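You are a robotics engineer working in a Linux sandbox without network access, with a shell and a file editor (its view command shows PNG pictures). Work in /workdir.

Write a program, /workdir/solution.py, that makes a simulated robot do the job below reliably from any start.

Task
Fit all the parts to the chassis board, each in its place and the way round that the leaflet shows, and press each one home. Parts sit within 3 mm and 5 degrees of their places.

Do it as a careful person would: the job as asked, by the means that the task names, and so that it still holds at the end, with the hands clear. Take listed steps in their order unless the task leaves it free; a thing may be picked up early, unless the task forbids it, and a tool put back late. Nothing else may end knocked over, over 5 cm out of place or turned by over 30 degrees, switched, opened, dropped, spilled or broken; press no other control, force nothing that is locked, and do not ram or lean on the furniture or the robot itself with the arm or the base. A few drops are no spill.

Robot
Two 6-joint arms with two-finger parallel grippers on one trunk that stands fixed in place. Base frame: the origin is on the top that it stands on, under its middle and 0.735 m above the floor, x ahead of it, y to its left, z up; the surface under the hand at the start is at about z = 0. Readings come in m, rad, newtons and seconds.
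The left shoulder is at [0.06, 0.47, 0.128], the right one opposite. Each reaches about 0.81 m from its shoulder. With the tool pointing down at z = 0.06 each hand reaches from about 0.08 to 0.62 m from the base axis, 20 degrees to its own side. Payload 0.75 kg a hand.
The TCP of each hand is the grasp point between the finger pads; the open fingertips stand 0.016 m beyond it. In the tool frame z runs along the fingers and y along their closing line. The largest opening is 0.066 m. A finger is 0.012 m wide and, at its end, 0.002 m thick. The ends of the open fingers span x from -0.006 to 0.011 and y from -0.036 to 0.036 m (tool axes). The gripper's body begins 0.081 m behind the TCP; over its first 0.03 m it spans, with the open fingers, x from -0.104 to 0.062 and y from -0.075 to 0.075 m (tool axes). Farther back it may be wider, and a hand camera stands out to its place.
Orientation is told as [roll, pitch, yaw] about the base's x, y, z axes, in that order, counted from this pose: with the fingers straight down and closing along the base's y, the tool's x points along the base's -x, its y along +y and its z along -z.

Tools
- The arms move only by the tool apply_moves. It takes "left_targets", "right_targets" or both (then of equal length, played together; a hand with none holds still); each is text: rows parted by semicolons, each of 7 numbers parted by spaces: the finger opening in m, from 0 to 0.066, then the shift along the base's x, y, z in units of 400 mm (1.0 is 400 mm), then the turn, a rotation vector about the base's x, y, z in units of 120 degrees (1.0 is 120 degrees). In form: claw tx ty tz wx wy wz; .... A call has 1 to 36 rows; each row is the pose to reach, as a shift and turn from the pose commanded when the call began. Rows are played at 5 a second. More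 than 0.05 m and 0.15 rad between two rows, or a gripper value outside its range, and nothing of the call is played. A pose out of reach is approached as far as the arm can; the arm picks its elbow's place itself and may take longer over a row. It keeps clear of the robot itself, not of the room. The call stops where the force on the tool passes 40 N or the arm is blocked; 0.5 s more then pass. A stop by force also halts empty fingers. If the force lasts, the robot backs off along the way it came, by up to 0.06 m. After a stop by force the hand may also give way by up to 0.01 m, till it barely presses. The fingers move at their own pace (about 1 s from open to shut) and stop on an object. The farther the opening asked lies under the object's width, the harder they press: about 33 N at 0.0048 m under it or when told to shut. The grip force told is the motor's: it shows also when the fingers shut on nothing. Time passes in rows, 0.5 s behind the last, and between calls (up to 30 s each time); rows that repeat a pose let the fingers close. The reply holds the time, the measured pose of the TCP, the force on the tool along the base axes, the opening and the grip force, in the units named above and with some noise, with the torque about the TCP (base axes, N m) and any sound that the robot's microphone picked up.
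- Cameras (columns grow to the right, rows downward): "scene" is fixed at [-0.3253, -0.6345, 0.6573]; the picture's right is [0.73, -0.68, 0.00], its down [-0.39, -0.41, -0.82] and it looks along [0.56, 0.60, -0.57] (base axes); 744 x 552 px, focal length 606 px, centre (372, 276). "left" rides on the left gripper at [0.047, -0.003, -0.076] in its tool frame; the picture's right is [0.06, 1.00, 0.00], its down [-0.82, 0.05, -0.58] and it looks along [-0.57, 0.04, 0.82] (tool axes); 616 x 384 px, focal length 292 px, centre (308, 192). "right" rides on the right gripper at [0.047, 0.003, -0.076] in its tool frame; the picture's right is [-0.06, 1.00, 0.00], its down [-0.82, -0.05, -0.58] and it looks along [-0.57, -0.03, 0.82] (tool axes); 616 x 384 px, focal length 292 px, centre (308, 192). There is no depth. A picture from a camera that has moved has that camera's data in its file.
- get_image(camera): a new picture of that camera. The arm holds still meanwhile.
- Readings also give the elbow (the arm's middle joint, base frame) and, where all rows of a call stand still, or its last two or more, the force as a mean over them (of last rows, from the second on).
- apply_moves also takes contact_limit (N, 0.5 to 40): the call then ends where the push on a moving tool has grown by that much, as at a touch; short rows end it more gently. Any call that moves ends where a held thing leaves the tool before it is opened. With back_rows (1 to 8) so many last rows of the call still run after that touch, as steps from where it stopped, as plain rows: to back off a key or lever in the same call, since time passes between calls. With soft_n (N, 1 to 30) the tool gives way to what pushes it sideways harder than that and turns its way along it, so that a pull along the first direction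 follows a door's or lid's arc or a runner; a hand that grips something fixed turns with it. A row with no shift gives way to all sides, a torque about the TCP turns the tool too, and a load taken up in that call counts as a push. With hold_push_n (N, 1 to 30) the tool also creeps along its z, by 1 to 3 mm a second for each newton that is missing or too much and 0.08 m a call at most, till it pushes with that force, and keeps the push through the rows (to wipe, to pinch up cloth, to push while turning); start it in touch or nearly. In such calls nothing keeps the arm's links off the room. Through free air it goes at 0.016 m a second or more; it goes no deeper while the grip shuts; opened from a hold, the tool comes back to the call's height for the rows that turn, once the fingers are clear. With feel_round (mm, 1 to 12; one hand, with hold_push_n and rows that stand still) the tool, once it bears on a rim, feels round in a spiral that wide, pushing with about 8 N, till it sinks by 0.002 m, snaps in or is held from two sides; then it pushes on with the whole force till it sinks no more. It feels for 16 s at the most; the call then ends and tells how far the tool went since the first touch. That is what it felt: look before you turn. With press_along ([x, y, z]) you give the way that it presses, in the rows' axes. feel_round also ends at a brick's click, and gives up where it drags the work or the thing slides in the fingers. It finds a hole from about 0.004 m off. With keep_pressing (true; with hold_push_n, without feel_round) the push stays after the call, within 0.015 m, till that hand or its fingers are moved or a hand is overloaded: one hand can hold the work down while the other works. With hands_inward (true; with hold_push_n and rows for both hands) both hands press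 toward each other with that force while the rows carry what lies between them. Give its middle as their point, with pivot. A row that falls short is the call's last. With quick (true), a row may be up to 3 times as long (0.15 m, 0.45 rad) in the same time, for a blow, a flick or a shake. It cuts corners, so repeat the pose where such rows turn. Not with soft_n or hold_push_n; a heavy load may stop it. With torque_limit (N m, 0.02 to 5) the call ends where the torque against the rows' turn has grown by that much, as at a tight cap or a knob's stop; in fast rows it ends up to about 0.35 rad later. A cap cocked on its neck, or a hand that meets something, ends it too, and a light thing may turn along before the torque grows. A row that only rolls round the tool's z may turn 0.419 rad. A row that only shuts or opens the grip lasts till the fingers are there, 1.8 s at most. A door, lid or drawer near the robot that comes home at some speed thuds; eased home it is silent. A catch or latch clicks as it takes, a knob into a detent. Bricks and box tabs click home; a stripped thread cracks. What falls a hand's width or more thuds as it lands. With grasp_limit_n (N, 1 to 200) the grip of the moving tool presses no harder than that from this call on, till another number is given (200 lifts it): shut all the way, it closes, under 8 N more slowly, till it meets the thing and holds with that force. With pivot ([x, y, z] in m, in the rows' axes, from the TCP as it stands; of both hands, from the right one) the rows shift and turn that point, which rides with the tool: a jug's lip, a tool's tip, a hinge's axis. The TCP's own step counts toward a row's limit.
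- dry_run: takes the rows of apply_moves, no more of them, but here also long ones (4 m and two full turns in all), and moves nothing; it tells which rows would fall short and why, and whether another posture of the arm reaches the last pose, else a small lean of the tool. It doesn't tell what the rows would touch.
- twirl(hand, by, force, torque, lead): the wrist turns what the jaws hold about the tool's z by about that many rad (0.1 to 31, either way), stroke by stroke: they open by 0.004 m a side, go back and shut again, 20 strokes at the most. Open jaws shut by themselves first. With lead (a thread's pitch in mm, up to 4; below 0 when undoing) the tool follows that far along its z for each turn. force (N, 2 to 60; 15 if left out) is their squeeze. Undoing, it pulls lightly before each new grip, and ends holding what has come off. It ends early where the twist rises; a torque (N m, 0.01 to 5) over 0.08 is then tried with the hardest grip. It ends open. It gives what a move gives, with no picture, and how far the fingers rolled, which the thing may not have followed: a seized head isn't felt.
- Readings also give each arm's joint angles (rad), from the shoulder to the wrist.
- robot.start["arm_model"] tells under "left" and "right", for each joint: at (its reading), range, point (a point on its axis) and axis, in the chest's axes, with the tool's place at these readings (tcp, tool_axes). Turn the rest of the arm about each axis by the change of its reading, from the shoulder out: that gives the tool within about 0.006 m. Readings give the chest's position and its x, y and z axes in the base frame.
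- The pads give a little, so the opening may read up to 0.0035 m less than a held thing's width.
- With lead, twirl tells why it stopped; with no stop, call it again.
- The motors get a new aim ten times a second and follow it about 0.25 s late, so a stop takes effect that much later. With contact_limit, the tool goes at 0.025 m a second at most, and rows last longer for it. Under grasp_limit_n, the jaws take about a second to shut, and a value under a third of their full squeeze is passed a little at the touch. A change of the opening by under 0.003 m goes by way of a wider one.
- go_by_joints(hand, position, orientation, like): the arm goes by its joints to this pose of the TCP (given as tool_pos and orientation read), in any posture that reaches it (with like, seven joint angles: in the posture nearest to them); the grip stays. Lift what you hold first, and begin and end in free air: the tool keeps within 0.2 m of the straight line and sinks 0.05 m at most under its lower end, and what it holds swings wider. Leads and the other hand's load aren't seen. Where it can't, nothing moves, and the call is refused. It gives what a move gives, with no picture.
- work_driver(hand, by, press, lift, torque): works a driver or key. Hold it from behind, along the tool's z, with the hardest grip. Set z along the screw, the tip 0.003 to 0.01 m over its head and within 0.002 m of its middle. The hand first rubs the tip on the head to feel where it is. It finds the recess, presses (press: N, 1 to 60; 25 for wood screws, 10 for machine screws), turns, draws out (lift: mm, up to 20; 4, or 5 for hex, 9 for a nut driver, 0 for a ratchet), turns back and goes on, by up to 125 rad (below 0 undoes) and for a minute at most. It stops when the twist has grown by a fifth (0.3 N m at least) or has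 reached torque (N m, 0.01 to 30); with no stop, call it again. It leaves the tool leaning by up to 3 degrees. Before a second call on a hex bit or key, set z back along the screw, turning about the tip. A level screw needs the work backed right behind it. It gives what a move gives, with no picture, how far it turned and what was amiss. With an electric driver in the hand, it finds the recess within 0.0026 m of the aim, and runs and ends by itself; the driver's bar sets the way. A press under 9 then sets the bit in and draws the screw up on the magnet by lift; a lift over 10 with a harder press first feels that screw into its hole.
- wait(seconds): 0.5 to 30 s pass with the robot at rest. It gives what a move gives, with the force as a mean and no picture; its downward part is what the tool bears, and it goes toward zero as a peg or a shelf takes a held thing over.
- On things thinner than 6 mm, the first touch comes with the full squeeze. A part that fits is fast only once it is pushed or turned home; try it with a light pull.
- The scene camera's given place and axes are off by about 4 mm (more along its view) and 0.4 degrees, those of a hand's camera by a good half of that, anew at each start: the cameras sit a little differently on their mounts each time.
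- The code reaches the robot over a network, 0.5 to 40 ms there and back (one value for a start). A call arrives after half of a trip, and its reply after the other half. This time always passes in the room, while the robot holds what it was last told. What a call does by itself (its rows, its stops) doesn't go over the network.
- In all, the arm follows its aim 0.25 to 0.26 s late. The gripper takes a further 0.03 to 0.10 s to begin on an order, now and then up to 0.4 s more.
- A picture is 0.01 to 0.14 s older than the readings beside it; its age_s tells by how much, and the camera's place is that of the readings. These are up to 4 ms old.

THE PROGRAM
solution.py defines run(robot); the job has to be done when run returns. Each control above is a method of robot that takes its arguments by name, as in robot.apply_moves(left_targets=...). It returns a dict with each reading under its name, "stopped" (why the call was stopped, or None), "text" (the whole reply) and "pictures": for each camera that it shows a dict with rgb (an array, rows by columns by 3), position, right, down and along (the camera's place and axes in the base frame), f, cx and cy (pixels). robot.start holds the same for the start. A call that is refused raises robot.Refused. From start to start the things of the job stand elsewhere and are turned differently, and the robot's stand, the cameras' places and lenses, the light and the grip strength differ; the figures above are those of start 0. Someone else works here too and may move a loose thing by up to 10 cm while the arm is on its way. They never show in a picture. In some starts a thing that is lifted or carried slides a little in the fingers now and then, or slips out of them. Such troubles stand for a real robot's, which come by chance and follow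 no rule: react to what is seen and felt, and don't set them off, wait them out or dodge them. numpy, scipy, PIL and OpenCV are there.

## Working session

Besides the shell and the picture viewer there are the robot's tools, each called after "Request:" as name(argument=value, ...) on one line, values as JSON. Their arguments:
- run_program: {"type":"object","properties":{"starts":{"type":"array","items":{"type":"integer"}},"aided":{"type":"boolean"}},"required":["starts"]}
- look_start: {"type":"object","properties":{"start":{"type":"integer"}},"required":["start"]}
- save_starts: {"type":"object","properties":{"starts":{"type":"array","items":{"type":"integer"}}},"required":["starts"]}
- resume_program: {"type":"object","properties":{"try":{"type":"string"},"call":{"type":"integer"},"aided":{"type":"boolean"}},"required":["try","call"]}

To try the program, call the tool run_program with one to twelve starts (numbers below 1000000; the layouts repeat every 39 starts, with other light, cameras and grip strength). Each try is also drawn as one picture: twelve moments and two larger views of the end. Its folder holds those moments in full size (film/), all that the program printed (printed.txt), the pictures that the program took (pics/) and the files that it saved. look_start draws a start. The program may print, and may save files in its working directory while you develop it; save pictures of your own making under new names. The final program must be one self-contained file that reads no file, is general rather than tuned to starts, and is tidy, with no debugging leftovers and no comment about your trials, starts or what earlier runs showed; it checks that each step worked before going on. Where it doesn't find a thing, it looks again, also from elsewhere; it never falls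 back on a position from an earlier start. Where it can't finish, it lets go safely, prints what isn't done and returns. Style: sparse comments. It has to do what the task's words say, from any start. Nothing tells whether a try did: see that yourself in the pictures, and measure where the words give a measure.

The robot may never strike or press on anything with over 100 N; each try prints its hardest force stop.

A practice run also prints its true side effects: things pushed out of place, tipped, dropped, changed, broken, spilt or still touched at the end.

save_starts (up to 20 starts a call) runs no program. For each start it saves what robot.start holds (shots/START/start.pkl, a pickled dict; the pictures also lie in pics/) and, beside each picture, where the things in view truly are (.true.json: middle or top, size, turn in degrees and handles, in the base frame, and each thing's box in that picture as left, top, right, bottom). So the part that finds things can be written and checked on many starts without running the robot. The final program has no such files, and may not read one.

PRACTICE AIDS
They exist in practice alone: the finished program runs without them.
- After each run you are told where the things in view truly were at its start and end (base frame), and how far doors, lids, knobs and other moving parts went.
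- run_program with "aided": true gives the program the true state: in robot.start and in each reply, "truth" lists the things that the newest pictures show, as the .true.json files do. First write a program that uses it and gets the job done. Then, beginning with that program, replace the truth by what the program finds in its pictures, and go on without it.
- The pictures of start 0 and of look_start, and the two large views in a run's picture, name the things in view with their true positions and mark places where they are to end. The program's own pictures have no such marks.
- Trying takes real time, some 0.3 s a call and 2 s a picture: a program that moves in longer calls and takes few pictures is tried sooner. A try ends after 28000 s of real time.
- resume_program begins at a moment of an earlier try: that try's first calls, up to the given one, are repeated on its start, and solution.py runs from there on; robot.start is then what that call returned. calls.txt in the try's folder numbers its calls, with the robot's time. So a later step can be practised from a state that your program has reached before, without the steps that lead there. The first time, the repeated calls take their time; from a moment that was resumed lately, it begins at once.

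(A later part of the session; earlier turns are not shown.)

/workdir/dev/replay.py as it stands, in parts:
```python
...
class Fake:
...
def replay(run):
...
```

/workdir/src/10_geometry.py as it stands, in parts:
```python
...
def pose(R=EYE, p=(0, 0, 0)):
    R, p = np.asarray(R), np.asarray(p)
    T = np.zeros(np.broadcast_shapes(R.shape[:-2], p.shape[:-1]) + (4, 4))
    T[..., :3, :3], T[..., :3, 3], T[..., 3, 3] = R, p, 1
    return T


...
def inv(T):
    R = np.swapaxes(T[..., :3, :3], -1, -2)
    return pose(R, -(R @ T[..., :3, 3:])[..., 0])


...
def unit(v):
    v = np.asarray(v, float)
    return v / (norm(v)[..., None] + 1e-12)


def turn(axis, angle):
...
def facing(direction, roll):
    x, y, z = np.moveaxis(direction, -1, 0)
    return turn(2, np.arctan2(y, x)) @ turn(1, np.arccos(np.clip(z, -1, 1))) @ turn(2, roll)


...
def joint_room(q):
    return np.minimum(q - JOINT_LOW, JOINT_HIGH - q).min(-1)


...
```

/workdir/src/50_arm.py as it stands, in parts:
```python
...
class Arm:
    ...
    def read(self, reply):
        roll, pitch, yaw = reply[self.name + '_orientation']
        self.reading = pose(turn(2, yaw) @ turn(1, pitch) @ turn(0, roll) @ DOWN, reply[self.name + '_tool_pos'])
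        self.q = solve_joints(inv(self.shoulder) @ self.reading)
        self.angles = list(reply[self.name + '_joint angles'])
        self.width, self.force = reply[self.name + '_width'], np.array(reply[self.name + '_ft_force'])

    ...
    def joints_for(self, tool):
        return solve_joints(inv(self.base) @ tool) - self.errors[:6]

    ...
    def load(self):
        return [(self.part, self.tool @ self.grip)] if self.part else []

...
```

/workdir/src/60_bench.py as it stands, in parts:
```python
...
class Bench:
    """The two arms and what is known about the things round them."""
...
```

```bash
cd /workdir; for f in lib replay aid x2 pv t9 cmp fit8 ov; do echo "## $f"; cat dev/$f.py; done; cat mont.py; ls runs tmp; df -h . | tail -1; du -sh runs tmp
```

```text
## lib
import os
os.environ['OPENBLAS_NUM_THREADS']='1'
import glob, pickle, sys, time
for _f in sorted(glob.glob('/workdir/src/*.py')): exec(compile(open(_f).read(),_f,'exec'))
sys.path.insert(0,'/workdir'); from mont import mont
np.set_printoptions(precision=3,suppress=True,linewidth=190); cv2.setNumThreads(1)
NAMES={'green module card':'green card','red module card':'red card','blue module card':'blue card','yellow module card':'yellow card','tuner can':'tuner','large blue capacitor':'blue capacitor','small brown capacitor':'brown capacitor','blue relay':'relay','white thermistor':'thermistor'}
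PART={p.name:p for p in PARTS}
STARTS=(0,35,21,15,20,29,5,8,14)
KK=np.array([[291.5,0,307.5],[0,291.5,191.5],[0,0,1]])
def crop(img,C,p,span,n=230,items=(),K=KK):
    z=np.array(p)-C[:3,3]; d=np.linalg.norm(z); z/=d; x=unit(np.cross(C[:3,1],z)); R=np.c_[x,np.cross(z,x),z]
    Kv=np.array([[n*d/span,0,n/2-.5],[0,n*d/span,n/2-.5],[0,0,1]])
    im=cv2.warpPerspective(img,K@C[:3,:3].T@R@np.linalg.inv(Kv),(n,n),flags=cv2.INTER_CUBIC|cv2.WARP_INVERSE_MAP)
    im=(255*(im/max(120,np.percentile(im,99.5))).clip(0,1)**.7).astype(np.uint8)
    return overlay(im,pose(R,C[:3,3]),items,Kv)
def overlay(im,C,items,K=KK,col=(0,255,0)):
    im=np.ascontiguousarray(im).astype(np.uint8)
    for m,T in items:
        M=inv(C)@T; P=apply(M,m.visible_edges(inv(M)[:3,3])[0])@K.T; P=P[P[:,2]>.01]
        for x,y in (P[:,:2]/P[:,2:]).round().astype(int):
            if 0<=x<im.shape[1] and 0<=y<im.shape[0]: im[y,x]=col
    return im
def shapefit(model,inst,reach=1.5,show=True,free=1.0):
    """inst: [(T,views)] -> suggested lo/hi of each solid"""
    n=len(model.solids); lo=np.array([s.corners.min(0) for s in model.solids]); hi=np.array([s.corners.max(0) for s in model.solids])
    data=[]
    for T,views in inst:
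        R=[]
        for k,v in enumerate(views):
            p,pull,off,st,ln,nr,o=v.find_edges(model,T,reach); a=((p-lo[o])/(hi-lo)[o]).clip(0,1)
            J=np.zeros((len(p),n,6)); J[np.arange(len(p)),o]=np.c_[pull*(1-a),pull*a]
            N=np.zeros((len(p),6+2*len(views))); N[:,:3]=pull; N[:,3:6]=np.cross(p,pull); N[:,6+2*k:8+2*k]=nr
            R.append(np.c_[J.reshape(len(p),6*n),N,off,st*ln])
        R=np.concatenate(R); data.append([R[:,:6*n],R[:,6*n:-2],R[:,-2],R[:,-1],R[:,-2]])
    for sc in (1,.6,.4,.4):
        A=np.eye(6*n)/(free*MM)**2; b=np.zeros(6*n); back=[]
        for J,N,e,w0,r in data:
            w=w0/(1+(r/sc/reach)**2)/4; Hn=np.linalg.inv(N.T*w@N+np.diag([1]*6+[2.]*(N.shape[1]-6))); B=J.T*w@N
            A+=J.T*w@J-B@Hn@B.T; b+=J.T*w@e-B@Hn@(N.T*w@e); back.append(Hn@(N.T*w))
        d=np.linalg.solve(A,b)
        for D,Bk in zip(data,back): r=D[2]-D[0]@d; D[4]=r-D[1]@(Bk@r)
    d=d.reshape(n,6); sg=(1/np.sqrt(np.diag(A))).reshape(n,6)/MM
    wt=1/(sg**2+.03**2); g=np.array([np.median(np.repeat(d[:,[k,k+3]].ravel(),(wt[:,[k,k+3]].ravel()/10+1).astype(int))) for k in range(3)]); d=d-np.r_[g,g]
    if show:
        for i,s in enumerate(model.solids):
            print('  %-7s'%MATERIALS[s.material],'  '.join('%s[%s]'%('xyz'[k],','.join('%.1f%s'%((v[i,k]+d[i,k+j])/MM,'?' if sg[i,k+j]>.12 else '') for v,j in((lo,0),(hi,3)))) for k in range(3)))
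    return d
def load8(s):
    P,F=pickle.load(open(f'/workdir/tmp/008_start{s}.pkl','rb')); U=shift([0,0,.001])
    for f in F: f['W']=U@f['W']
    return U@P,F
CHIP={0:(.495,.2275),35:(.204,.361),21:(.276,.319),15:(.401,.446),29:(.231,.299),5:(.285,.503),14:(.18,.344),8:(.3675,.531),20:(.362,.445)}
def scene8(s):
    P,F=load8(s); M=pickle.load(open('/workdir/tmp/room.pkl','rb'))[s]; room=[(CHASSIS,P),(MAT,M)]
    mk=lambda f,extra=(): View(f['img'],f['W'],fingers(f['W']@inv(f['X']),f['w'])+room+list(extra))
    L=refine(LEAFLET,M@shift([0,.163,0]),[mk(f) for f in F if f['tag'] in('cal','survey')][::2],(8,6,4,3,2,1.5),(.01,.01,1e-6,1e-6,1e-6,.02)); room+=[(TABLE,pose()),(LEAFLET,L)]
    return F,mk,room
## replay
exec(open('/workdir/dev/lib.py').read())
def dbg(*a): pass
def note(*a,**k): pass
class Fake:
    def __init__(s,start): s.start=start
def things(rep):
    t=rep.get('truth') or []; t=t['things'] if isinstance(t,dict) else t
    return {NAMES.get(x['name'],x['name']):x for x in t}
def replay(run):
    L=pickle.load(open(f'/workdir/runs/{run}/log.pkl','rb')); b=Bench(Fake(L[0][2])); shots={}; n=-1; notes=[]; qs={}
    for e in L:
        if e[0]=='note': notes.append((n,e[1],e[2])); continue
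        n+=1
        if e[0]=='get_image':
            if e[1]['camera']=='scene': continue
            arm=b.arms[e[1]['camera']=='right']; p=e[2]['pictures'][arm.name]; arm.q=arm.joints_of_picture(p)
            shots[n]=Shot(cv2.imdecode(p['rgb'],1),arm,arm.q,arm.width,b.other(arm).body()); shots[n].truth=things(e[2])
        elif 'left_tool_pos' in e[2]:
            for a in b.arms: a.read(e[2])
            qs[n]=[a.q for a in b.arms]
    for n,k,d in notes:
        if k=='cal':
            for a,x in zip(b.arms,d['e']): a.errors=x
            b.chassis=d['ch']; b.mat=d.get('mat'); b.leaflet=d.get('leaflet'); b.ncal=n
    return b,shots,notes,qs
## aid

TRUE_NAMES={'green module card':'green card','red module card':'red card','blue module card':'blue card','yellow module card':'yellow card','tuner can':'tuner','large blue capacitor':'blue capacitor','small brown capacitor':'brown capacitor','blue relay':'relay','white thermistor':'thermistor'}
PART={p.name:p for p in PARTS}
def truth():
    out={}
    for e in LOG:
        if e[0]!='note':
            t=e[2].get('truth') or []
            for th in (t['things'] if isinstance(t,dict) else t): out[TRUE_NAMES.get(th['name'],th['name'])]=th
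    return out
## x2

def gaps(tools, widths, extra, things):
    out=np.zeros(len(tools))
    for w in np.unique(widths.round(3)):
        k=widths.round(3)==w; out[k]=clearance(apply(tools[k],hand_cloud(w+extra,True)),things,.008)
    return out

def one(b,robot,part,c):
    arm=b.arms[int(c[1]<b.chassis[1,3])]; g=grips_of(part)
    seat=b.chassis@part.seat
    if norm(seat[:2,3]-arm.shoulder[:2,3])>.66: return
    b.park(b.other(arm)); shots=[]; used=[]
    for k in range(3):
        if b.aim(arm,c,.13,lambda l:1.0*l[:,2]-sum(2*np.exp(-(norm(l-u)/.7)**2) for u in used)):
            shots.append(b.shoot(arm)); used.append(unit((arm.tool@arm.mount)[:3,3]-c))
    V=[s.view(b.scenery(part)) for s in shots]
    Ps,sc=rough_poses(part,V,c,.014); Ps=[refine(part,T,V,(3,2,1.5)) for T in Ps[:6]]; E=np.array([np.mean([evidence(part,T,v) for v in V],0) for T in Ps])
    T=refine(part,Ps[E[:,0].argmax()],V,(1.5,1,1)); dbg(part.name,'at',T[:3,3]*1000,'up',T[:3,2],E[:,0]); b.loose[part]=T
    if T[2,2]<.8: return
    ko=b.keep_out; b.keep_out=[]
    tools=T@inv(g.poses); best=None
    for S in ([seat,seat@HALF_TURN] if part.symmetric else [seat]):
        t2=S@inv(g.poses)
        cost=g.costs+2*(1+tools[:,2,2])+4*(1+t2[:,2,2])+99*(joint_room(arm.joints_for(tools))<.08)+99*(joint_room(arm.joints_for(t2))<.08)+99*(joint_room(arm.joints_for(shift(.04*UP)@t2))<.02)+(norm(at(inv(g.poses),PAD)[:,:2])/.01)**2
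        o=np.argsort(cost)[:400]; o=o[cost[o]<50]
        if not len(o): continue
        ok=(gaps(tools[o],g.widths[o],.012,b.obstacles(arm,part))>.001)&(gaps(t2[o],g.widths[o],.005,b.obstacles(arm,part))>.001)
        if ok.any() and (best is None or cost[o[ok][0]]<best[0]): best=cost[o[ok][0]],o[ok][0],S
    if best is None: dbg('no grip'); b.keep_out=ko; return
    _,k,S=best; G=g.poses[k]; w=g.widths[k]; tool=tools[k]
    dbg('grip pad',at(inv(G),PAD)*1000,'close',G[1,:3],'appr',G[2,:3],'w',w*1000)
    arm.opening=min(OPEN,w+.012); b.travel(arm,arm.joints_for(tool@shift(-.05*UP))); b.settle(arm,tool@shift(-.025*UP),.001)
    note('pic',tag='pre',part=part.name,T=T,cam=b.shoot(arm).view([]).camera)
    b.settle(arm,tool,.0007); before=arm.tool; b.set_opening(arm,0); dbg('width',arm.width*1000,robot.last[arm.name+'_gripper_force'],'moved',log6(inv(before)@arm.tool)*1000)
    arm.part=part; G=arm.grip=inv(arm.tool)@T; del b.loose[part]
    b.glide(arm,shift(.04*UP)@arm.tool); dbg('width',arm.width*1000,arm.force)
    def inhand(tag):
        s=b.shoot(arm); v=s.view(b.scenery(),1e-6); H=refine(part,arm.tool@arm.grip,[v],(4,3,2,1.5,1,1),(.002,)*3+(.04,)*3); G2=inv(arm.tool)@H
        note('pic',tag=tag,part=part.name,T=H,cam=v.camera); dbg(tag,'in hand',log6(inv(arm.grip)@G2)*1000,evidence(part,H,v),'w',arm.width*1000); arm.grip=G2; return s
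    inhand('lift')
    b.travel(arm,arm.joints_for(shift(.04*UP)@S@inv(arm.grip)))
    b.settle(arm,shift(.012*UP)@S@inv(arm.grip),.001)
    s=inhand('hover'); v=s.view(b.scenery()[1:]+arm.load(),1e-6)
    ch=refine(PRINT,b.chassis,[v],(3,2,1.5,1),(.003,)*3+(.01,)*3); S2=ch@inv(b.chassis)@S; dbg('seat corr',log6(inv(S)@S2)*1000,edge_support(PRINT,ch,[v])); S=S2
    tip=at(arm.grip,-.006*UP)
    def rep(tag): dbg(tag,log6(inv(S)@arm.tool@arm.grip)*1000,'F',arm.force,'w',arm.width*1000); return (inv(S)@arm.tool@arm.grip)[2,3]
    def to(x,y,z): return S@shift(np.array([x,y,z])*MM)@inv(arm.grip)
    for x,y in ((0,3),(0,-3),(3,0),(-3,0),(0,2),(0,-2),(2,0),(-2,0),(0,1),(0,-1),(1,0),(-1,0),(0,0)):
        b.settle(arm,to(x,y,9),.0005,tip); b.glide(arm,to(x,y,2),.002,0); z=rep('down %d %d'%(x,y))
        if (x,y)!=(0,0):
            b.glide(arm,to(x,y,10),.003,0)
            if (inv(S)@arm.tool@arm.grip)[2,3]<.006: rep('STUCK'); break
    for d in (-1,-4,-8,-12,-16,-20,-25,-30,-36):
        if b.glide(arm,to(0,0,d),.003,0): break
        rep('press %d'%d)
    b.glide(arm,to(0,0,1),.006,0); rep('ease'); inhand('pressed')
    b.glide(arm,to(0,0,5),.003,0); rep('pull'); b.glide(arm,to(0,0,-1),.003,0); rep('back')
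    b.set_opening(arm,w+.008); rep('open'); b.glide(arm,arm.tool@shift(-.04*UP),learn=0); arm.part=None; b.fitted.append(part)
    if not arm.command_known: b.restate(arm)
    v=b.shoot(arm).view(b.scenery(part),1e-6); H=refine(part,S,[v]); dbg('final',log6(inv(S)@H)*1000); note('pic',tag='final',part=part.name,T=H,cam=v.camera)
    b.glide(arm,shift(.03*UP)@arm.tool); b.keep_out=ko; return True

def run(robot):
    b=Bench(robot)
    for arm in b.arms: b.restate(arm); dbg(robot.last['text'] if arm.side>0 else '')
    shots=find_bearings(b); note('cal',e=[a.errors for a in b.arms],ch=b.chassis)
    tr=truth(); n=0
    names=[k for k,t in tr.items() if k in PART and t['tilt']<25]
    names.sort(key=lambda k:(PART[k].seat[2,3],'card' in k)); dbg(names)
    names=[k for k in names if 'card' not in k][:3]+['yellow card','green card','blue card']
    for name in names:
        if name in tr and n<3:
            try: n+=bool(one(b,robot,PART[name],np.array(tr[name]['centre'])+np.r_[at(b.chassis,CHASSIS.centre)[:2]-tr['chassis board']['centre'][:2],0]))
            except Exception: traceback.print_exc(file=sys.stdout); return
## pv
# pv.py RUN [filter] : crops of noted pictures with overlay
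exec(open('/workdir/dev/lib.py').read())
def loadlog(run):
    L=pickle.load(open(f'/workdir/runs/{run}/log.pkl','rb')); out=[]; n=-1; img=None
    for e in L:
        if e[0]!='note':
            n+=1
            if e[0]=='get_image': img=list(e[2]['pictures'].values())[0]['rgb']
        elif e[1]=='pic': out.append(dict(e[2],n=n,png=img))
    return out
if __name__=='__main__':
    tiles=[]
    for run in sys.argv[1].split(','):
      for p in loadlog(run):
        if len(sys.argv)>2 and not any(a in p['part'] for a in sys.argv[2:]): continue
        part=PART[p['part']]; im=crop(cv2.imdecode(p['png'],1),p['cam'],at(p['T'],part.centre),part.radius*3,300,[(part,p['T'])])
        cv2.putText(im,'%s %d %s'%(run[-7:],p['n'],p['tag']),(2,12),0,.45,(255,255,0)); tiles.append(im)
    while len(tiles)%5: tiles.append(tiles[0]*0)
    cv2.imwrite('/workdir/tmp/m.png',np.vstack([np.hstack(tiles[i:i+5]) for i in range(0,len(tiles),5)])[...,::-1])
## t9
exec(open('/workdir/dev/replay.py').read())
from multiprocessing import Pool
ALL=pickle.load(open('/workdir/tmp/poses.pkl','rb')); R=pickle.load(open('/workdir/tmp/room.pkl','rb'))
if not os.path.exists('/workdir/tmp/chassis.pkl'): pickle.dump({s:load8(s)[0] for s in STARTS},open('/workdir/tmp/chassis.pkl','wb'))
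CH=pickle.load(open('/workdir/tmp/chassis.pkl','rb'))
def job(part):
    out=part.name[:14].ljust(14); tt=[]
    for s in STARTS[1:]:
        b=Bench(Fake(pickle.load(open(f'/workdir/shots/{s}/start.pkl','rb')))); b.chassis=CH[s]; b.mat=R[s]; b.leaflet=R[s]@shift([0,.163,0]); b.keep_out=[]
        i=PARTS.index(part); b.fitted=PARTS[:i]; b.loose={p:ALL[s][p.name] for p in PARTS[i:] if p.name in ALL[s]}
        if part not in b.loose: out+=' '*22; continue
        t=time.time(); th=b.scenery(part)+BOUNDS; plan=Plan(b.arms,part,b.chassis,th); c,arm,k,sp=plan.pick(b.loose[part],th,lambda a,T:0); tt.append(time.time()-t); g=plan.grips
        if arm is None: out+=(' NONE(%s %s)'%([int((plan.final[a]<99).sum()) for a in b.arms],[int((pick_costs(a,g,b.loose[part],.006,th)<99).sum()) for a in b.arms])).replace(', ',',').ljust(22); continue
        txt='%s%.0f'%(arm.name[0],np.degrees(np.arccos(-(g.poses[k,:3,:3]@b.loose[part][2,:3])[2])))+('!' if sp<.01 else '')
        for _ in range(4):
            _,i,j=plan.onward(arm,g[[k]],np.zeros(1),min(40,plan.final[arm][k]))
            if i is None: break
            arm=b.other(arm); k=j; txt+='>'
        out+=(' %4.1f %s%s%s%.0f'%(c,txt,arm.name[0],'xyz'[abs(g.poses[k,1,:3]).argmax()],np.degrees(np.arccos(-g.poses[k,2,2].clip(-1,1))))).ljust(22)
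    return out+' t%.0f'%max(tt)
if __name__=='__main__':
    print(STARTS[1:])
    for l in Pool(2).imap(job,PARTS): print(l,flush=True)
## cmp
import sys,re
out=''
for l in open(sys.argv[1]):
    if not l.startswith('[') or 'settled' in l or 'out of reach' in l: continue
    m=re.match(r'\[(\d+)\] (down|press) (.*?) \[(.*?)\] F \[(.*?)\]',l)
    if m:
        v=[float(x) for x in m[4].split()]; out+=' %s(%.1f,%.1f|%.1f|%.0fN)'%(m[2][0],*v[:3],float(m[5].split()[2]))
    elif re.search('reply|grip pad| at |STUCK|width',l): out+='\n'+re.sub(r' +',' ',re.sub(r'(\.\d)\d+',r'\1',l.strip()))[:170]
print(out)
## fit8
from lib import *
from multiprocessing import Pool
def job(s):
    F,mk,room=scene8(s); out={}
    for n in dict.fromkeys(f['tag'] for f in F):
        if n in (None,'cal','survey','leaflet'): continue
        part=PART[NAMES.get(n,n)]
        if len(sys.argv)>1 and not any(a in part.name for a in sys.argv[1:]): continue
        ks=[k for k,f in enumerate(F) if f['tag']==n]; V=[mk(F[k]) for k in ks]
        c=np.array(F[ks[-1]]['all'][n]['centre']) if n in F[ks[-1]]['all'] else np.array([*CHIP[s],.01])
        t=time.time(); Ps,sc=rough_poses(part,V,c,.014); t1=time.time()
        Ps=np.array([refine(part,T,V,(3,2,1.5)) for T in Ps[:6]]); E=np.array([np.mean([evidence(part,T,v) for v in V],0) for T in Ps]); o=distinct_poses(part,Ps,E[:,0],2,.4)
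        T=refine(part,Ps[o[0]],V,(1.5,1,1)); out[part.name]=(T,ks,V)
        print(s,part.name,len(V),'t %.1f %.1f'%(t1-t,time.time()-t1),'rank',o[0],'rough',sc[:2].round(1),'ev',E[o,0].round(2),'frac %.2f'%(E[o[0],0]/E[o[0],1]),'d',((at(T,part.centre)-c)*1000).round(0),flush=True)
        for v in V: v.tints=v.tints.astype(np.float16); del v.background; v.rgb=v.rgb.astype(np.uint8)
        pickle.dump((T,V),open(f'../tmp/inst/{part.name}_{s}.pkl','wb')); out={}
os.makedirs('../tmp/inst',exist_ok=True)
if __name__=='__main__': Pool(2).map(job,STARTS,1)
## ov
from lib import *
ims=[]; nv=int(sys.argv[1])
for a in sys.argv[2:]:
    for f in sorted(glob.glob(f'../tmp/inst/*{a}*.pkl')):
        n,s=os.path.basename(f)[:-4].split('_'); part=PART[n]; T,V=pickle.load(open(f,'rb'))
        for v in V[-nv:]:
            im=crop(v.rgb,v.camera,at(T,part.centre),part.radius*2.2,260,[(part,T)]); cv2.putText(im,s,(3,14),0,.5,(255,255,0)); ims.append(im)
mont(ims,'../tmp/m.png',7)
import sys
from PIL import Image
def mont(files,out,cols=2,scale=1,rot=False):
    ims=[Image.open(f).convert('RGB') if isinstance(f,str) else Image.fromarray(f) for f in files]
    if rot: ims=[i.rotate(180) for i in ims]
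    ims=[i.resize((int(i.width*scale),int(i.height*scale)),Image.LANCZOS) for i in ims]
    w=max(i.width for i in ims);h=max(i.height for i in ims)
    M=Image.new('RGB',(w*cols,h*((len(ims)+cols-1)//cols)))
    for k,i in enumerate(ims): M.paste(i,(w*(k%cols),h*(k//cols)))
    M.save(out)
if __name__=='__main__':
    mont(sys.argv[4:],'/workdir/tmp/m.png',int(sys.argv[1]),float(sys.argv[2]),sys.argv[3]=='r')
runs:
002_start1
004_start0
005_start0
005_start2
005_start3
006_start0
006_start20
007_start0
007_start14
007_start15
007_start2
007_start20
007_start21
007_start29
007_start35
007_start5
007_start8
008_start0
008_start14
008_start15
008_start20
008_start21
008_start29
008_start35
008_start5
008_start8
009_start0
009_start5
009_start8
010_start1
010_start14
010_start16
010_start24
010_start38
010_start9

tmp:
007_start0.pkl
007_start14.pkl
007_start15.pkl
007_start20.pkl
007_start21.pkl
007_start29.pkl
007_start35.pkl
007_start5.pkl
007_start8.pkl
008_start0.pkl
008_start14.pkl
008_start15.pkl
008_start20.pkl
008_start21.pkl
008_start29.pkl
008_start35.pkl
008_start5.pkl
008_start8.pkl
a
ba1.pkl
ba2.pkl
ba5.pkl
board.png
chassis.pkl
crops.pkl
fit8.txt
inst
leaf.pkl
m.png
m0.png
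m1.png
m2.png
m3.png
m4.png
m5.png
m6.png
poses.pkl
room.pkl
/dev/vda        252G  6.7G   75G   9% /
2.5G	runs
2.7G	tmp
```

```bash
cd /workdir; sed -i 's/^def job(part):/def job(i):\n    part=PARTS[i]/; s/imap(job,PARTS)/imap(job,range(18))/' dev/t9.py; time timeout 560 python3 dev/t9.py
```

```text
(35, 21, 15, 20, 29, 5, 8, 14)
green card      2.5 l2ly0             2.8 l15ly15           2.8 l2ly0             2.5 l2ly0             2.5 l3ly0             2.5 l1ly0             2.5 l1ly0             2.5 l0ly0            t1
red card        3.0 r15ry15           2.5 r1ry0             2.5 r1ry0             3.4 r30ry30           3.4 r31ry30           4.8 l45ly45           3.8 r45ry45           2.5 r1ry0            t1
blue card       2.2 l30ly30           4.1 r45ry45           1.9 l1ly0             2.2 l16ly15           2.0 l14ly15           1.9 l3ly0             2.0 l15ly15           4.8 l45ly45          t1
yellow card     2.5 r1ry0             2.5 r1ry0             3.8 r30ry30           2.5 r0ry0             2.6 r4ry0             7.3 r60>ly30          2.8 r15ry15           2.5 r2ry0            t1
flyback transf  7.0 l27>rx45          5.2 l0>rx15           5.9 l15>rx15          7.0 l1>ry45           3.7 l47lx45           2.3 l14lx15           8.1 l15>>lx15         2.3 l10lx15          t4
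silver heat si  4.0 r16rx45           4.3 r2>ly15           3.3 r7>ly0            3.9 r19>ly0           4.2 r17>ly0           3.4 r25>ly0           8.7 r27!>ly0          4.0 r4rx45           t2
yellow transfo  0.7 r1ry0             0.7 r1ry0             2.5 r61ry30           3.3 r28>ly0           3.3 r47rx45           3.8 r15>ly30          2.7 r36ry30           3.5 r15>ly15         t1
gold heat sink  3.9 l2>ry0            4.3 l1>rx15           3.8 l45ly45           3.2 l20lx45           3.9 l31lx30           6.0 l3>>ly0           5.5 l15>rx15          3.6 l15>ry0          t2
tuner           4.2 l30>rx0           4.3 r60rx60           0.8 l1lx0             2.2 l37lx45           2.4 l45lx45           0.8 l0lx0             6.4 l0>>lx15          4.4 r29rx30          t1
blue capacitor  3.7 r45rx45           4.3 r30>ly0           2.2 r27rx0            4.2 r12>ly30          5.7 l32lx45           4.1 r30>ly0           4.2 r31ry60           1.4 r0ry0            t3
brown capacito  4.9 l15>ry15          4.5 l1>ry15           4.8 l32>ry15          4.8 l19>ry30          4.0 l22lx45           6.4 l48>ry30          9.4 l47>>ly15         4.8 l25>ry0          t2
delay line      2.3 l32lx30           4.9 l3>rx30           3.9 l15>ry15          4.6 l15>rx15          4.8 l3>rx15           5.8 l15>rx30          4.7 l14>ry15          3.8 l31>ry0          t1
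long chip       2.6 r4ry0             9.3 r45>>ry0          4.0 r30ry30           2.6 r4ry0             2.7 r7ry0             8.7 l18!ly15          5.3 r16ry15           3.2 r16ry15          t1
mains choke     4.7 r7>ly0            4.7 r7>ly0            5.8 r0>ly30           4.7 r8>ly0            6.2 r15>lx15          4.7 r7>ly0            8.6 r0>lx0            5.5 r7>ly0           t1
fuse carrier    1.2 l0ly0             3.9 l15>ry0           1.5 l15lx15           4.1 l21>ry15          1.2 l1ly0             3.1 l31ly30           1.2 l1ly0             4.0 l28>ry0          t1
relay                                 3.5 r30>ly15                                                                            3.1 r45rx45           3.3 r31>ly0           0.6 r0ry0            t1
thermistor                            4.2 r28>ly30                                                                                                                        3.2 r1>ly15          t1
short chip      4.4 l27ly30           5.0 l45ly45           5.9 l8!ly0            5.9 l7>rx45           3.4 l5ly0             6.4 l25lx30           2.6 l4ly0            11.8 l20>>ly30        t1
real	0m33.948s
user	1m3.252s
sys	0m1.731s
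```

View /workdir/start0/pics/000_scene.png

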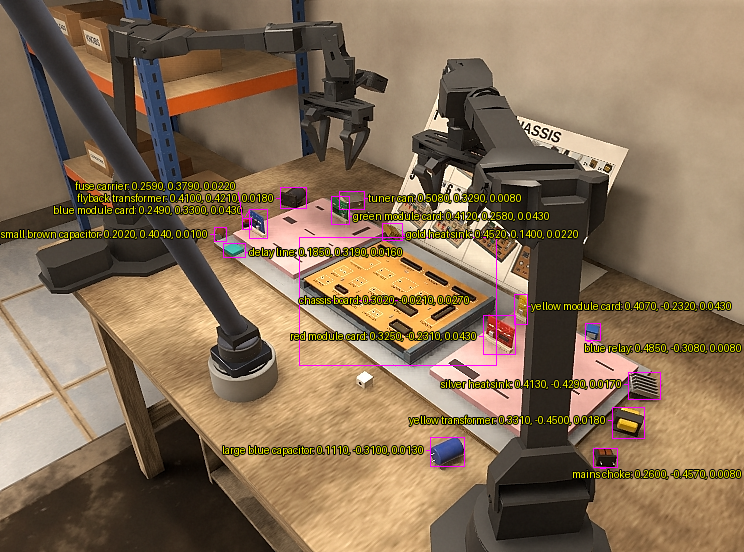

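```bash
cd /workdir
ls runs/010_start9; for s in 9 1; do python3 dev/cmp.py runs/010_start$s/printed.txt | cut -c1-700; done
python3 - <<'E'
import json,glob,numpy as np
for s in range(39):
    th={}
    for f in glob.glob(f'/workdir/shots/{s}/pics/*.true.json'):
        d=json.load(open(f)); d=d['things'] if isinstance(d,dict) else d
        for t in d: th[t['name']]=t
    if s==0: print(th['large blue capacitor'])
    c=np.array(th['chassis board']['centre'])
    print(s,[ (k[:14],np.round((np.array(t['centre'])-c*[1,1,0])*1000).astype(int).tolist(),t.get('turn'),t['tilt']) for k,t in th.items() if t.get('tilt',99)<20 and not any(a in k for a in('card','chassis','tuner','chip','fuse','leaflet','board','foam'))])
E
```

```text
calls.txt
film
film.png
log.pkl
pics
printed.txt
solution.py

[63] yellow transformer at [ 231.0 -255.7 16.4] up [-0.0 0.0 1. ] [11.0 11.9 10.2 6.7 8.1 8.6]
[63] grip pad [-0. 0. 16.] close [-0. -1. 0.] appr [-0.2 0. -0.9] w 26.0
[69] width 25.4 31.8 moved [ 0.1 0.4 1.2 -2.4 -0.0 -1.9]
[70] width 25.1 [-0.4 -0.4 -3.3] d(-0.3,3.6|4.1|8N) d(0.0,-3.7|4.2|5N) d(3.1,-0.5|4.1|3N) d(-3.7,-0.1|4.3|7N) d(-0.2,2.0|4.4|4N) d(-1.9,-1.4|4.3|5N) d(1.7,-0.3|4.3|5N)
[127] STUCK [ 2.4 -1.1 5.1 -2. -2.9 1.0] F [-1.1 0.2 -3.1] w 25.1 p(-0.8,1.1|4.3|3N) p(-1.4,1.3|4.2|10N) p(-2.1,1.5|1.4|6N)
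[131] reply {'heard': 'snap'} p(-2.8,1.6|-1.1|9N) p(-3.0,1.6|-1.4|15N) p(-3.1,1.6|-1.4|14N) p(-3.2,1.7|-1.5|20N) p(-3.3,1.8|-1.6|21N) p(-3.6,1.8|-1.6|25N)
[147] mains choke at [ 298.3 -171.9 25.4] up [0. 0. 1.] [8.8 8.7 8.0 9.0 4.8 4.7]
[147] grip pad [ 1. 0. 12.8] close [0. 1. 0.] appr [-0.5 0. -0.8] w 15.9
[154] width 13.7 32.1 moved [-0.4 -0.8 1.4 7.5 2.9 2.6]
[155] width 13.7 [ 0. -0.1 -3.4] d(-1.0,3.0|3.7|2N) d(-1.1,-2.4|3.8|3N) d(3.8,0.7|3.9|5N) d(-3.2,-0.5|3.8|5N) d(-0.4,3.3|3.6|4N) d(-0.8,-2.3|3.9|6N) d(2.1,-0.1|3.8|6N) d(-3.2,0.4|3.8|4N) d(-1.1,1.9|3.6|4N) d(0.0,-0.8|3.7|4N) d(1.2,-0.8|3.8|3N) d(-0.9,-0.4|3.5|3N) d(0.5,-0.3|4.0|3N) p(-0.9,0.7|3.9|4N) p(-2.1,1.2|3.7|6N) p(-3.3,1.9|3.9|7N) p(-5.1,2.6|3.8|10N) p(-6.9,3.0|3.8|12N) p(-7.8,3.4|3.6|13N) p(-9.5,3.3|3.5|15N) p(-11.7,4.3|3.3|17N) p(-13.5,4.8|3.3|20N)

[61] yellow transformer at [ 297.9 -400.9 1.9] up [-0.0 -0.0 1. ] [11.1 11.1 8.8 9.4 9.8 7.7]
[61] grip pad [ 0. 0. 16.] close [-0. -1. -0.] appr [ 0.2 0. -0.9] w 26.0
[67] width 26.9 32.8 moved [ 0.7 0.3 0.2 0.9 5.5 15.4]
[68] width 26.9 [-0.5 0.7 -3.4] d(0.8,2.7|4.5|4N)
[85] STUCK [-1.4 3.6 5.8 5.9 7.2 -4.1] F [ 0.2 0.8 -2.6] w 26.9 p(2.1,0.9|4.3|3N) p(3.4,-0.6|4.2|9N) p(5.1,-2.0|4.2|7N) p(6.9,-2.3|4.1|10N) p(7.6,-3.4|4.1|16N) p(8.1,-4.1|4.2|14N) p(9.6,-5.0|4.1|21N) p(11.1,-6.4|4.1|22N) p(12.2,-7.1|4.2|21N)
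[105] tuner at [230.8 403.3 16.4] up [0.0 0.0 1. ] [3.4 3.1 3.4 3.7 3.1 3.7]
[105] grip pad [ 0. 5.6 34.2] close [-1. 0. 0.] appr [ 0. 0.7 -0.7] w 16.0
[125] width 15.0 32.7 moved [-0.1 -0.0 -0.0 1.2 -2.0 -0.5]
[126] width 15.0 [-0.4 0.2 -3.7] d(3.0,4.5|5.6|2N) d(0.3,-0.4|4.9|8N) d(3.8,1.6|5.4|8N) d(-2.2,0.1|4.3|4N) d(-0.5,2.0|4.6|3N) d(0.5,-0.8|4.6|6N) d(3.2,1.6|5.2|5N) d(-2.4,1.3|3.8|4N) d(1.6,2.3|4.7|4N) d(-1.0,0.7|3.2|5N) d(2.3,0.2|4.9|3N) d(-1.1,0.9|4.8|1N) d(1.2,1.9|4.5|6N) p(1.8,2.4|4.4|8N) p(1.9,3.1|4.4|9N) p(1.9,3.2|4.4|10N) p(2.8,3.2|4.5|13N) p(4.0,3.7|4.3|15N) p(4.8,4.2|4.5|17N) p(5.8,4.4|4.6|17N) p(7.3,4.7|4.4|20N) p(9.8,7.5|4.7|20N)
[256] long chip at [ 248.3 -240.5 30.4] up [-0.0 0.1 -0.9] [8.3 6.5 8.5 6.4 5.4 8.5]
[261] yellow card at [ 462.5 -181.8 24.0] up [ 0. -0.0 1. ] [3.9 3.8 2.8 2.6 2.5 2.0]
[261] grip pad [-0. 0. 38.8] close [-0. -1. -0.] appr [ 0. 0. -1.] w 2.0
[270] width 1.4 33.0 moved [-0.1 0.8 -1.6 -6.9 1.6 -1.9]
[271] width 1.4 [ 1.1 0.4 -3.2] d(-0.8,3.4|2.1|-0N) d(-0.4,-3.3|1.8|2N) d(2.4,0.8|0.7|4N) d(-3.2,-0.9|1.7|1N) d(-0.4,1.8|1.7|5N) d(0.1,-1.7|1.9|4N) d(2.1,0.9|2.4|1N) d(-1.1,-1.3|1.5|8N) d(0.9,0.7|1.6|2N) d(0.2,-0.7|1.6|2N) d(0.4,-0.1|2.5|1N) d(-0.9,-0.4|1.6|2N) d(0.4,-0.7|1.6|2N) p(-0.2,-0.1|1.4|7N) p(-0.6,0.4|1.2|11N) p(-1.5,1.1|1.0|16N) p(-2.0,1.5|0.8|15N) p(-1.9,1.6|0.2|18N) p(-1.2,1.7|-1.0|18N) p(-1.2,2.1|-2.0|21N) p(-1.9,2.3|-2.0|25N) p(-3.3,3.0|-2.3|31N)
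{'name': 'large blue capacitor', 'centre': [0.111, -0.31, 0.013], 'size': [0.024, 0.025, 0.044], 'yaw': 76.0, 'tilt': 90, 'foot_top_z': [-0.003, 0.028]}
0 []
1 [('yellow transfo', [-56, -431, 19], None, 0)]
2 [('yellow transfo', [77, -427, 19], None, 0)]
3 [('yellow transfo', [201, -347, 19], None, 0)]
4 []
5 [('flyback transf', [17, 239, 47], None, 0)]
6 []
7 [('flyback transf', [73, 425, 28], None, 19)]
8 []
9 [('yellow transfo', [-122, -284, 30], None, 0), ('mains choke', [-55, -200, 32], None, 0)]
10 []
11 []
12 []
13 []
14 [('large blue cap', [107, -335, 40], None, 0), ('blue relay', [-55, -203, 31], None, 0)]
15 []
16 [('yellow transfo', [117, -441, 19], None, 0), ('delay line', [34, 385, 34], None, 0)]
17 [('flyback transf', [181, 312, 29], None, 13), ('large blue cap', [-106, -337, 33], None, 8), ('small brown ca', [25, 210, 34], None, 0)]
18 [('yellow transfo', [140, -102, 30], None, 0)]
19 [('yellow transfo', [181, -252, 19], None, 0)]
20 []
21 [('yellow transfo', [141, -138, 30], None, 0)]
22 []
23 []
24 [('small brown ca', [29, 296, 34], None, 0)]
25 [('flyback transf', [-151, 292, 37], None, 13)]
26 [('flyback transf', [-115, 367, 39], None, 19), ('mains choke', [107, -280, 32], None, 0)]
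27 [('yellow transfo', [155, -118, 30], None, 0)]
28 [('silver heat si', [-58, -280, 40], None, 0)]
29 []
30 []
31 [('delay line', [46, 390, 28], None, 10)]
32 []
33 []
34 []
35 [('yellow transfo', [146, -151, 30], None, 0)]
36 [('gold heat sink', [-57, 210, 40], None, 0), ('large blue cap', [25, -280, 39], None, 0)]
37 []
38 [('flyback transf', [24, 280, 47], None, 0)]
```

```bash
cd /workdir; cat > dev/t10.py <<'E'
exec(open('/workdir/dev/replay.py').read())
b=Bench(Fake(pickle.load(open('/workdir/shots/0/start.pkl','rb')))); L,R=b.arms
rng=np.random.default_rng(0)
for P in ([.24,-.02,.15],[.24,-.08,.15],[.26,-.05,.18]):
  P=np.array(P)
  for z in ([.25,-.6,-.77],[.27,-.7,-.65],[0,-.75,-.65],[-.2,-.75,-.6],[0,-.87,-.5],[.5,-.7,-.5]):
    z=unit(z); q=L.joints_for(pose(facing(z,0.),P-.011*z)); n=20000
    lines=unit(rng.normal(size=(n,3))); cams=pose(facing(-lines,rng.uniform(0,6.28,n))@turn(0,-.25),P+.145*lines); v=R.joints_for(cams@inv(R.mount))
    ang=np.degrees(np.arccos(lines@z)); ok=(joint_room(v)>.1)&(lines[:,2]>0)
    o=''
    for a in (60,70,80):
        k=np.flatnonzero(ok&(ang<a))
        if len(k): k=k[(abs(v[k,3])+.3*abs(v[k,5])).argmin()]; o+=' | %d %s %s'%(a,lines[k].round(1),v[k,3:].round(1))
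    print(P,z.round(2),q[3:5].round(2),o)
E
python3 dev/t10.py; grep -h -A1 "left the tool" runs/010_start*/printed.txt | cut -c1-300 | head; grep -h "out of reach" runs/010_start*/printed.txt | cut -c1-400 | head -3
```

```text
[ 0.24 -0.02  0.15] [ 0.25 -0.6  -0.76] [0.08 0.52]  | 60 [ 0.7 -0.7  0.1] [ 1.2  1.9 -0.7] | 70 [ 0.6 -0.7  0.3] [ 1.1  1.8 -0.7] | 80 [-0.2 -0.9  0.4] [ 0.3  0.5 -0.7]
[ 0.24 -0.02  0.15] [ 0.27 -0.71 -0.65] [0.07 0.26]  | 60 [ 0.7 -0.7  0.2] [ 1.1  1.8 -0.7] | 70 [-0.1 -0.9  0.4] [ 0.5  0.5 -1. ] | 80 [-0.4 -0.8  0.4] [ 0.   0.4 -0. ]
[ 0.24 -0.02  0.15] [ 0.   -0.76 -0.65] [-0.86  0.5 ]  | 60 [-0.  -1.   0.3] [ 1.   0.6 -1.4] | 70 [-0.3 -0.8  0.4] [ 0.2  0.5 -0.2] | 80 [-0.3 -0.8  0.5] [ 0.   0.5 -0. ]
[ 0.24 -0.02  0.15] [-0.2  -0.76 -0.61] [-1.06  0.75]  | 60 [-0.2 -0.9  0.4] [ 0.9  0.5 -0.7] | 70 [-0.4 -0.8  0.5] [-0.2  0.6  0.1] | 80 [-0.3 -0.8  0.6] [-0.   0.7 -0. ]
[ 0.24 -0.02  0.15] [ 0.   -0.87 -0.5 ] [-1.53  0.45]  | 60 [-0.3 -0.8  0.5] [-0.1  0.5 -0.2] | 70 [-0.4 -0.8  0.5] [0.  0.6 0.2] | 80 [-0.4 -0.8  0.5] [0.  0.6 0.2]
[ 0.24 -0.02  0.15] [ 0.5 -0.7 -0.5] [1.59 0.35]  | 60 [ 0.5 -0.7  0.5] [ 0.8  1.6 -0.9] | 70 [-0.  -0.9  0.4] [ 0.3  0.4 -1.1] | 80 [-0.3 -0.8  0.5] [ 0.   0.6 -0.2]
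[ 0.24 -0.08  0.15] [ 0.25 -0.6  -0.76] [0.12 0.6 ]  | 60 [ 0.7 -0.7  0.1] [ 1.2  2.  -0.7] | 70 [ 0.6 -0.8  0.3] [ 1.1  1.8 -0.7] | 80 [-0.2 -0.9  0.4] [ 0.6  0.5 -0.9]
[ 0.24 -0.08  0.15] [ 0.27 -0.71 -0.65] [0.16 0.34]  | 60 [ 0.7 -0.7  0.3] [ 1.1  1.9 -0.6] | 70 [ 0.7 -0.6  0.4] [ 1.   2.  -0.5] | 80 [-0.4 -0.8  0.4] [ 0.   0.5 -0. ]
[ 0.24 -0.08  0.15] [ 0.   -0.76 -0.65] [-0.71  0.51]  | 60 [-0.1 -0.9  0.3] [ 0.9  0.5 -1.5] | 70 [-0.3 -0.8  0.4] [-0.2  0.4 -0.1] | 80 [-0.4 -0.7  0.6] [0.  0.7 0.1]
[ 0.24 -0.08  0.15] [-0.2  -0.76 -0.61] [-0.98  0.74]  | 60 [-0.5 -0.8  0.3] [-0.9  0.4  0.7] | 70 [-0.3 -0.8  0.5] [-0.   0.5 -0.3] | 80 [-0.3 -0.8  0.5] [ 0.   0.7 -0.1]
[ 0.24 -0.08  0.15] [ 0.   -0.87 -0.5 ] [-1.39  0.4 ]  | 60 [-0.2 -0.9  0.5] [ 0.2  0.5 -0.6] | 70 [-0.4 -0.7  0.6] [0.  0.7 0.2] | 80 [-0.3 -0.7  0.6] [0.  0.8 0. ]
[ 0.24 -0.08  0.15] [ 0.5 -0.7 -0.5] [1.38 0.38]  | 60 [ 0.6 -0.6  0.5] [ 0.9  1.8 -0.5] | 70 [-0.1 -0.9  0.4] [ 0.4  0.5 -1.1] | 80 [-0.4 -0.8  0.4] [-0.1  0.5 -0.1]
[ 0.26 -0.05  0.18] [ 0.25 -0.6  -0.76] [0.04 0.65]  | 60 [ 0.7 -0.7  0.1] [ 1.1  1.9 -1. ] | 70 [ 0.6 -0.7  0.3] [ 1.   1.8 -0.9] | 80 [-0.1 -0.9  0.4] [ 0.3  0.5 -1. ]
[ 0.26 -0.05  0.18] [ 0.27 -0.71 -0.65] [0.   0.39]  | 60 [ 0.6 -0.8  0.3] [ 1.1  1.8 -0.7] | 70 [-0.  -0.9  0.4] [ 0.5  0.6 -1.3] | 80 [-0.2 -0.8  0.5] [-0.1  0.6 -0.5]
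[ 0.26 -0.05  0.18] [ 0.   -0.76 -0.65] [-0.71  0.6 ]  | 60 [-0.2 -0.9  0.3] [ 0.8  0.5 -1.1] | 70 [-0.3 -0.9  0.4] [ 0.   0.5 -0.4] | 80 [-0.4 -0.8  0.5] [-0.   0.7 -0. ]
[ 0.26 -0.05  0.18] [-0.2  -0.76 -0.61] [-0.94  0.83]  | 60 [-0.4 -0.9  0.3] [-0.   0.4 -0.1] | 70 [-0.4 -0.8  0.5] [-0.   0.6  0. ] | 80 [-0.4 -0.8  0.5] [-0.   0.6  0. ]
[ 0.26 -0.05  0.18] [ 0.   -0.87 -0.5 ] [-1.26  0.48]  | 60 [-0.4 -0.8  0.4] [-0.   0.5 -0.1] | 70 [-0.4 -0.7  0.5] [0.  0.7 0.1] | 80 [-0.4 -0.7  0.5] [0.  0.7 0.1]
[ 0.26 -0.05  0.18] [ 0.5 -0.7 -0.5] [1.22 0.34]  | 60 [ 0.5 -0.7  0.5] [ 0.9  1.7 -0.6] | 70 [-0.  -0.9  0.5] [ 0.2  0.5 -1.2] | 80 [-0.3 -0.8  0.4] [-0.1  0.5 -0.3]
[269]    reply {'stopped': 'stopped in row 8 (right hand): the held thing left the tool; the commanded pose is now the measured one'}
[281] settled 11 [-0.12 -0.34  1.51]
[106]    reply {'left hand out of reach, approached as far as the arm can': "row 6 (row 6: the arm would meet the robot's body; short by 0.013 m and 0.035 rad)"}
[113]    reply {'left hand out of reach, approached as far as the arm can': "row 2 (row 2: the arm would meet the robot's body; short by 0.004 m and 0.0 rad)"}
[114]    reply {'left hand out of reach, approached as far as the arm can': "row 1 (row 1: the arm would meet the robot's body; short by 0.008 m and 0.017 rad)"}
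```

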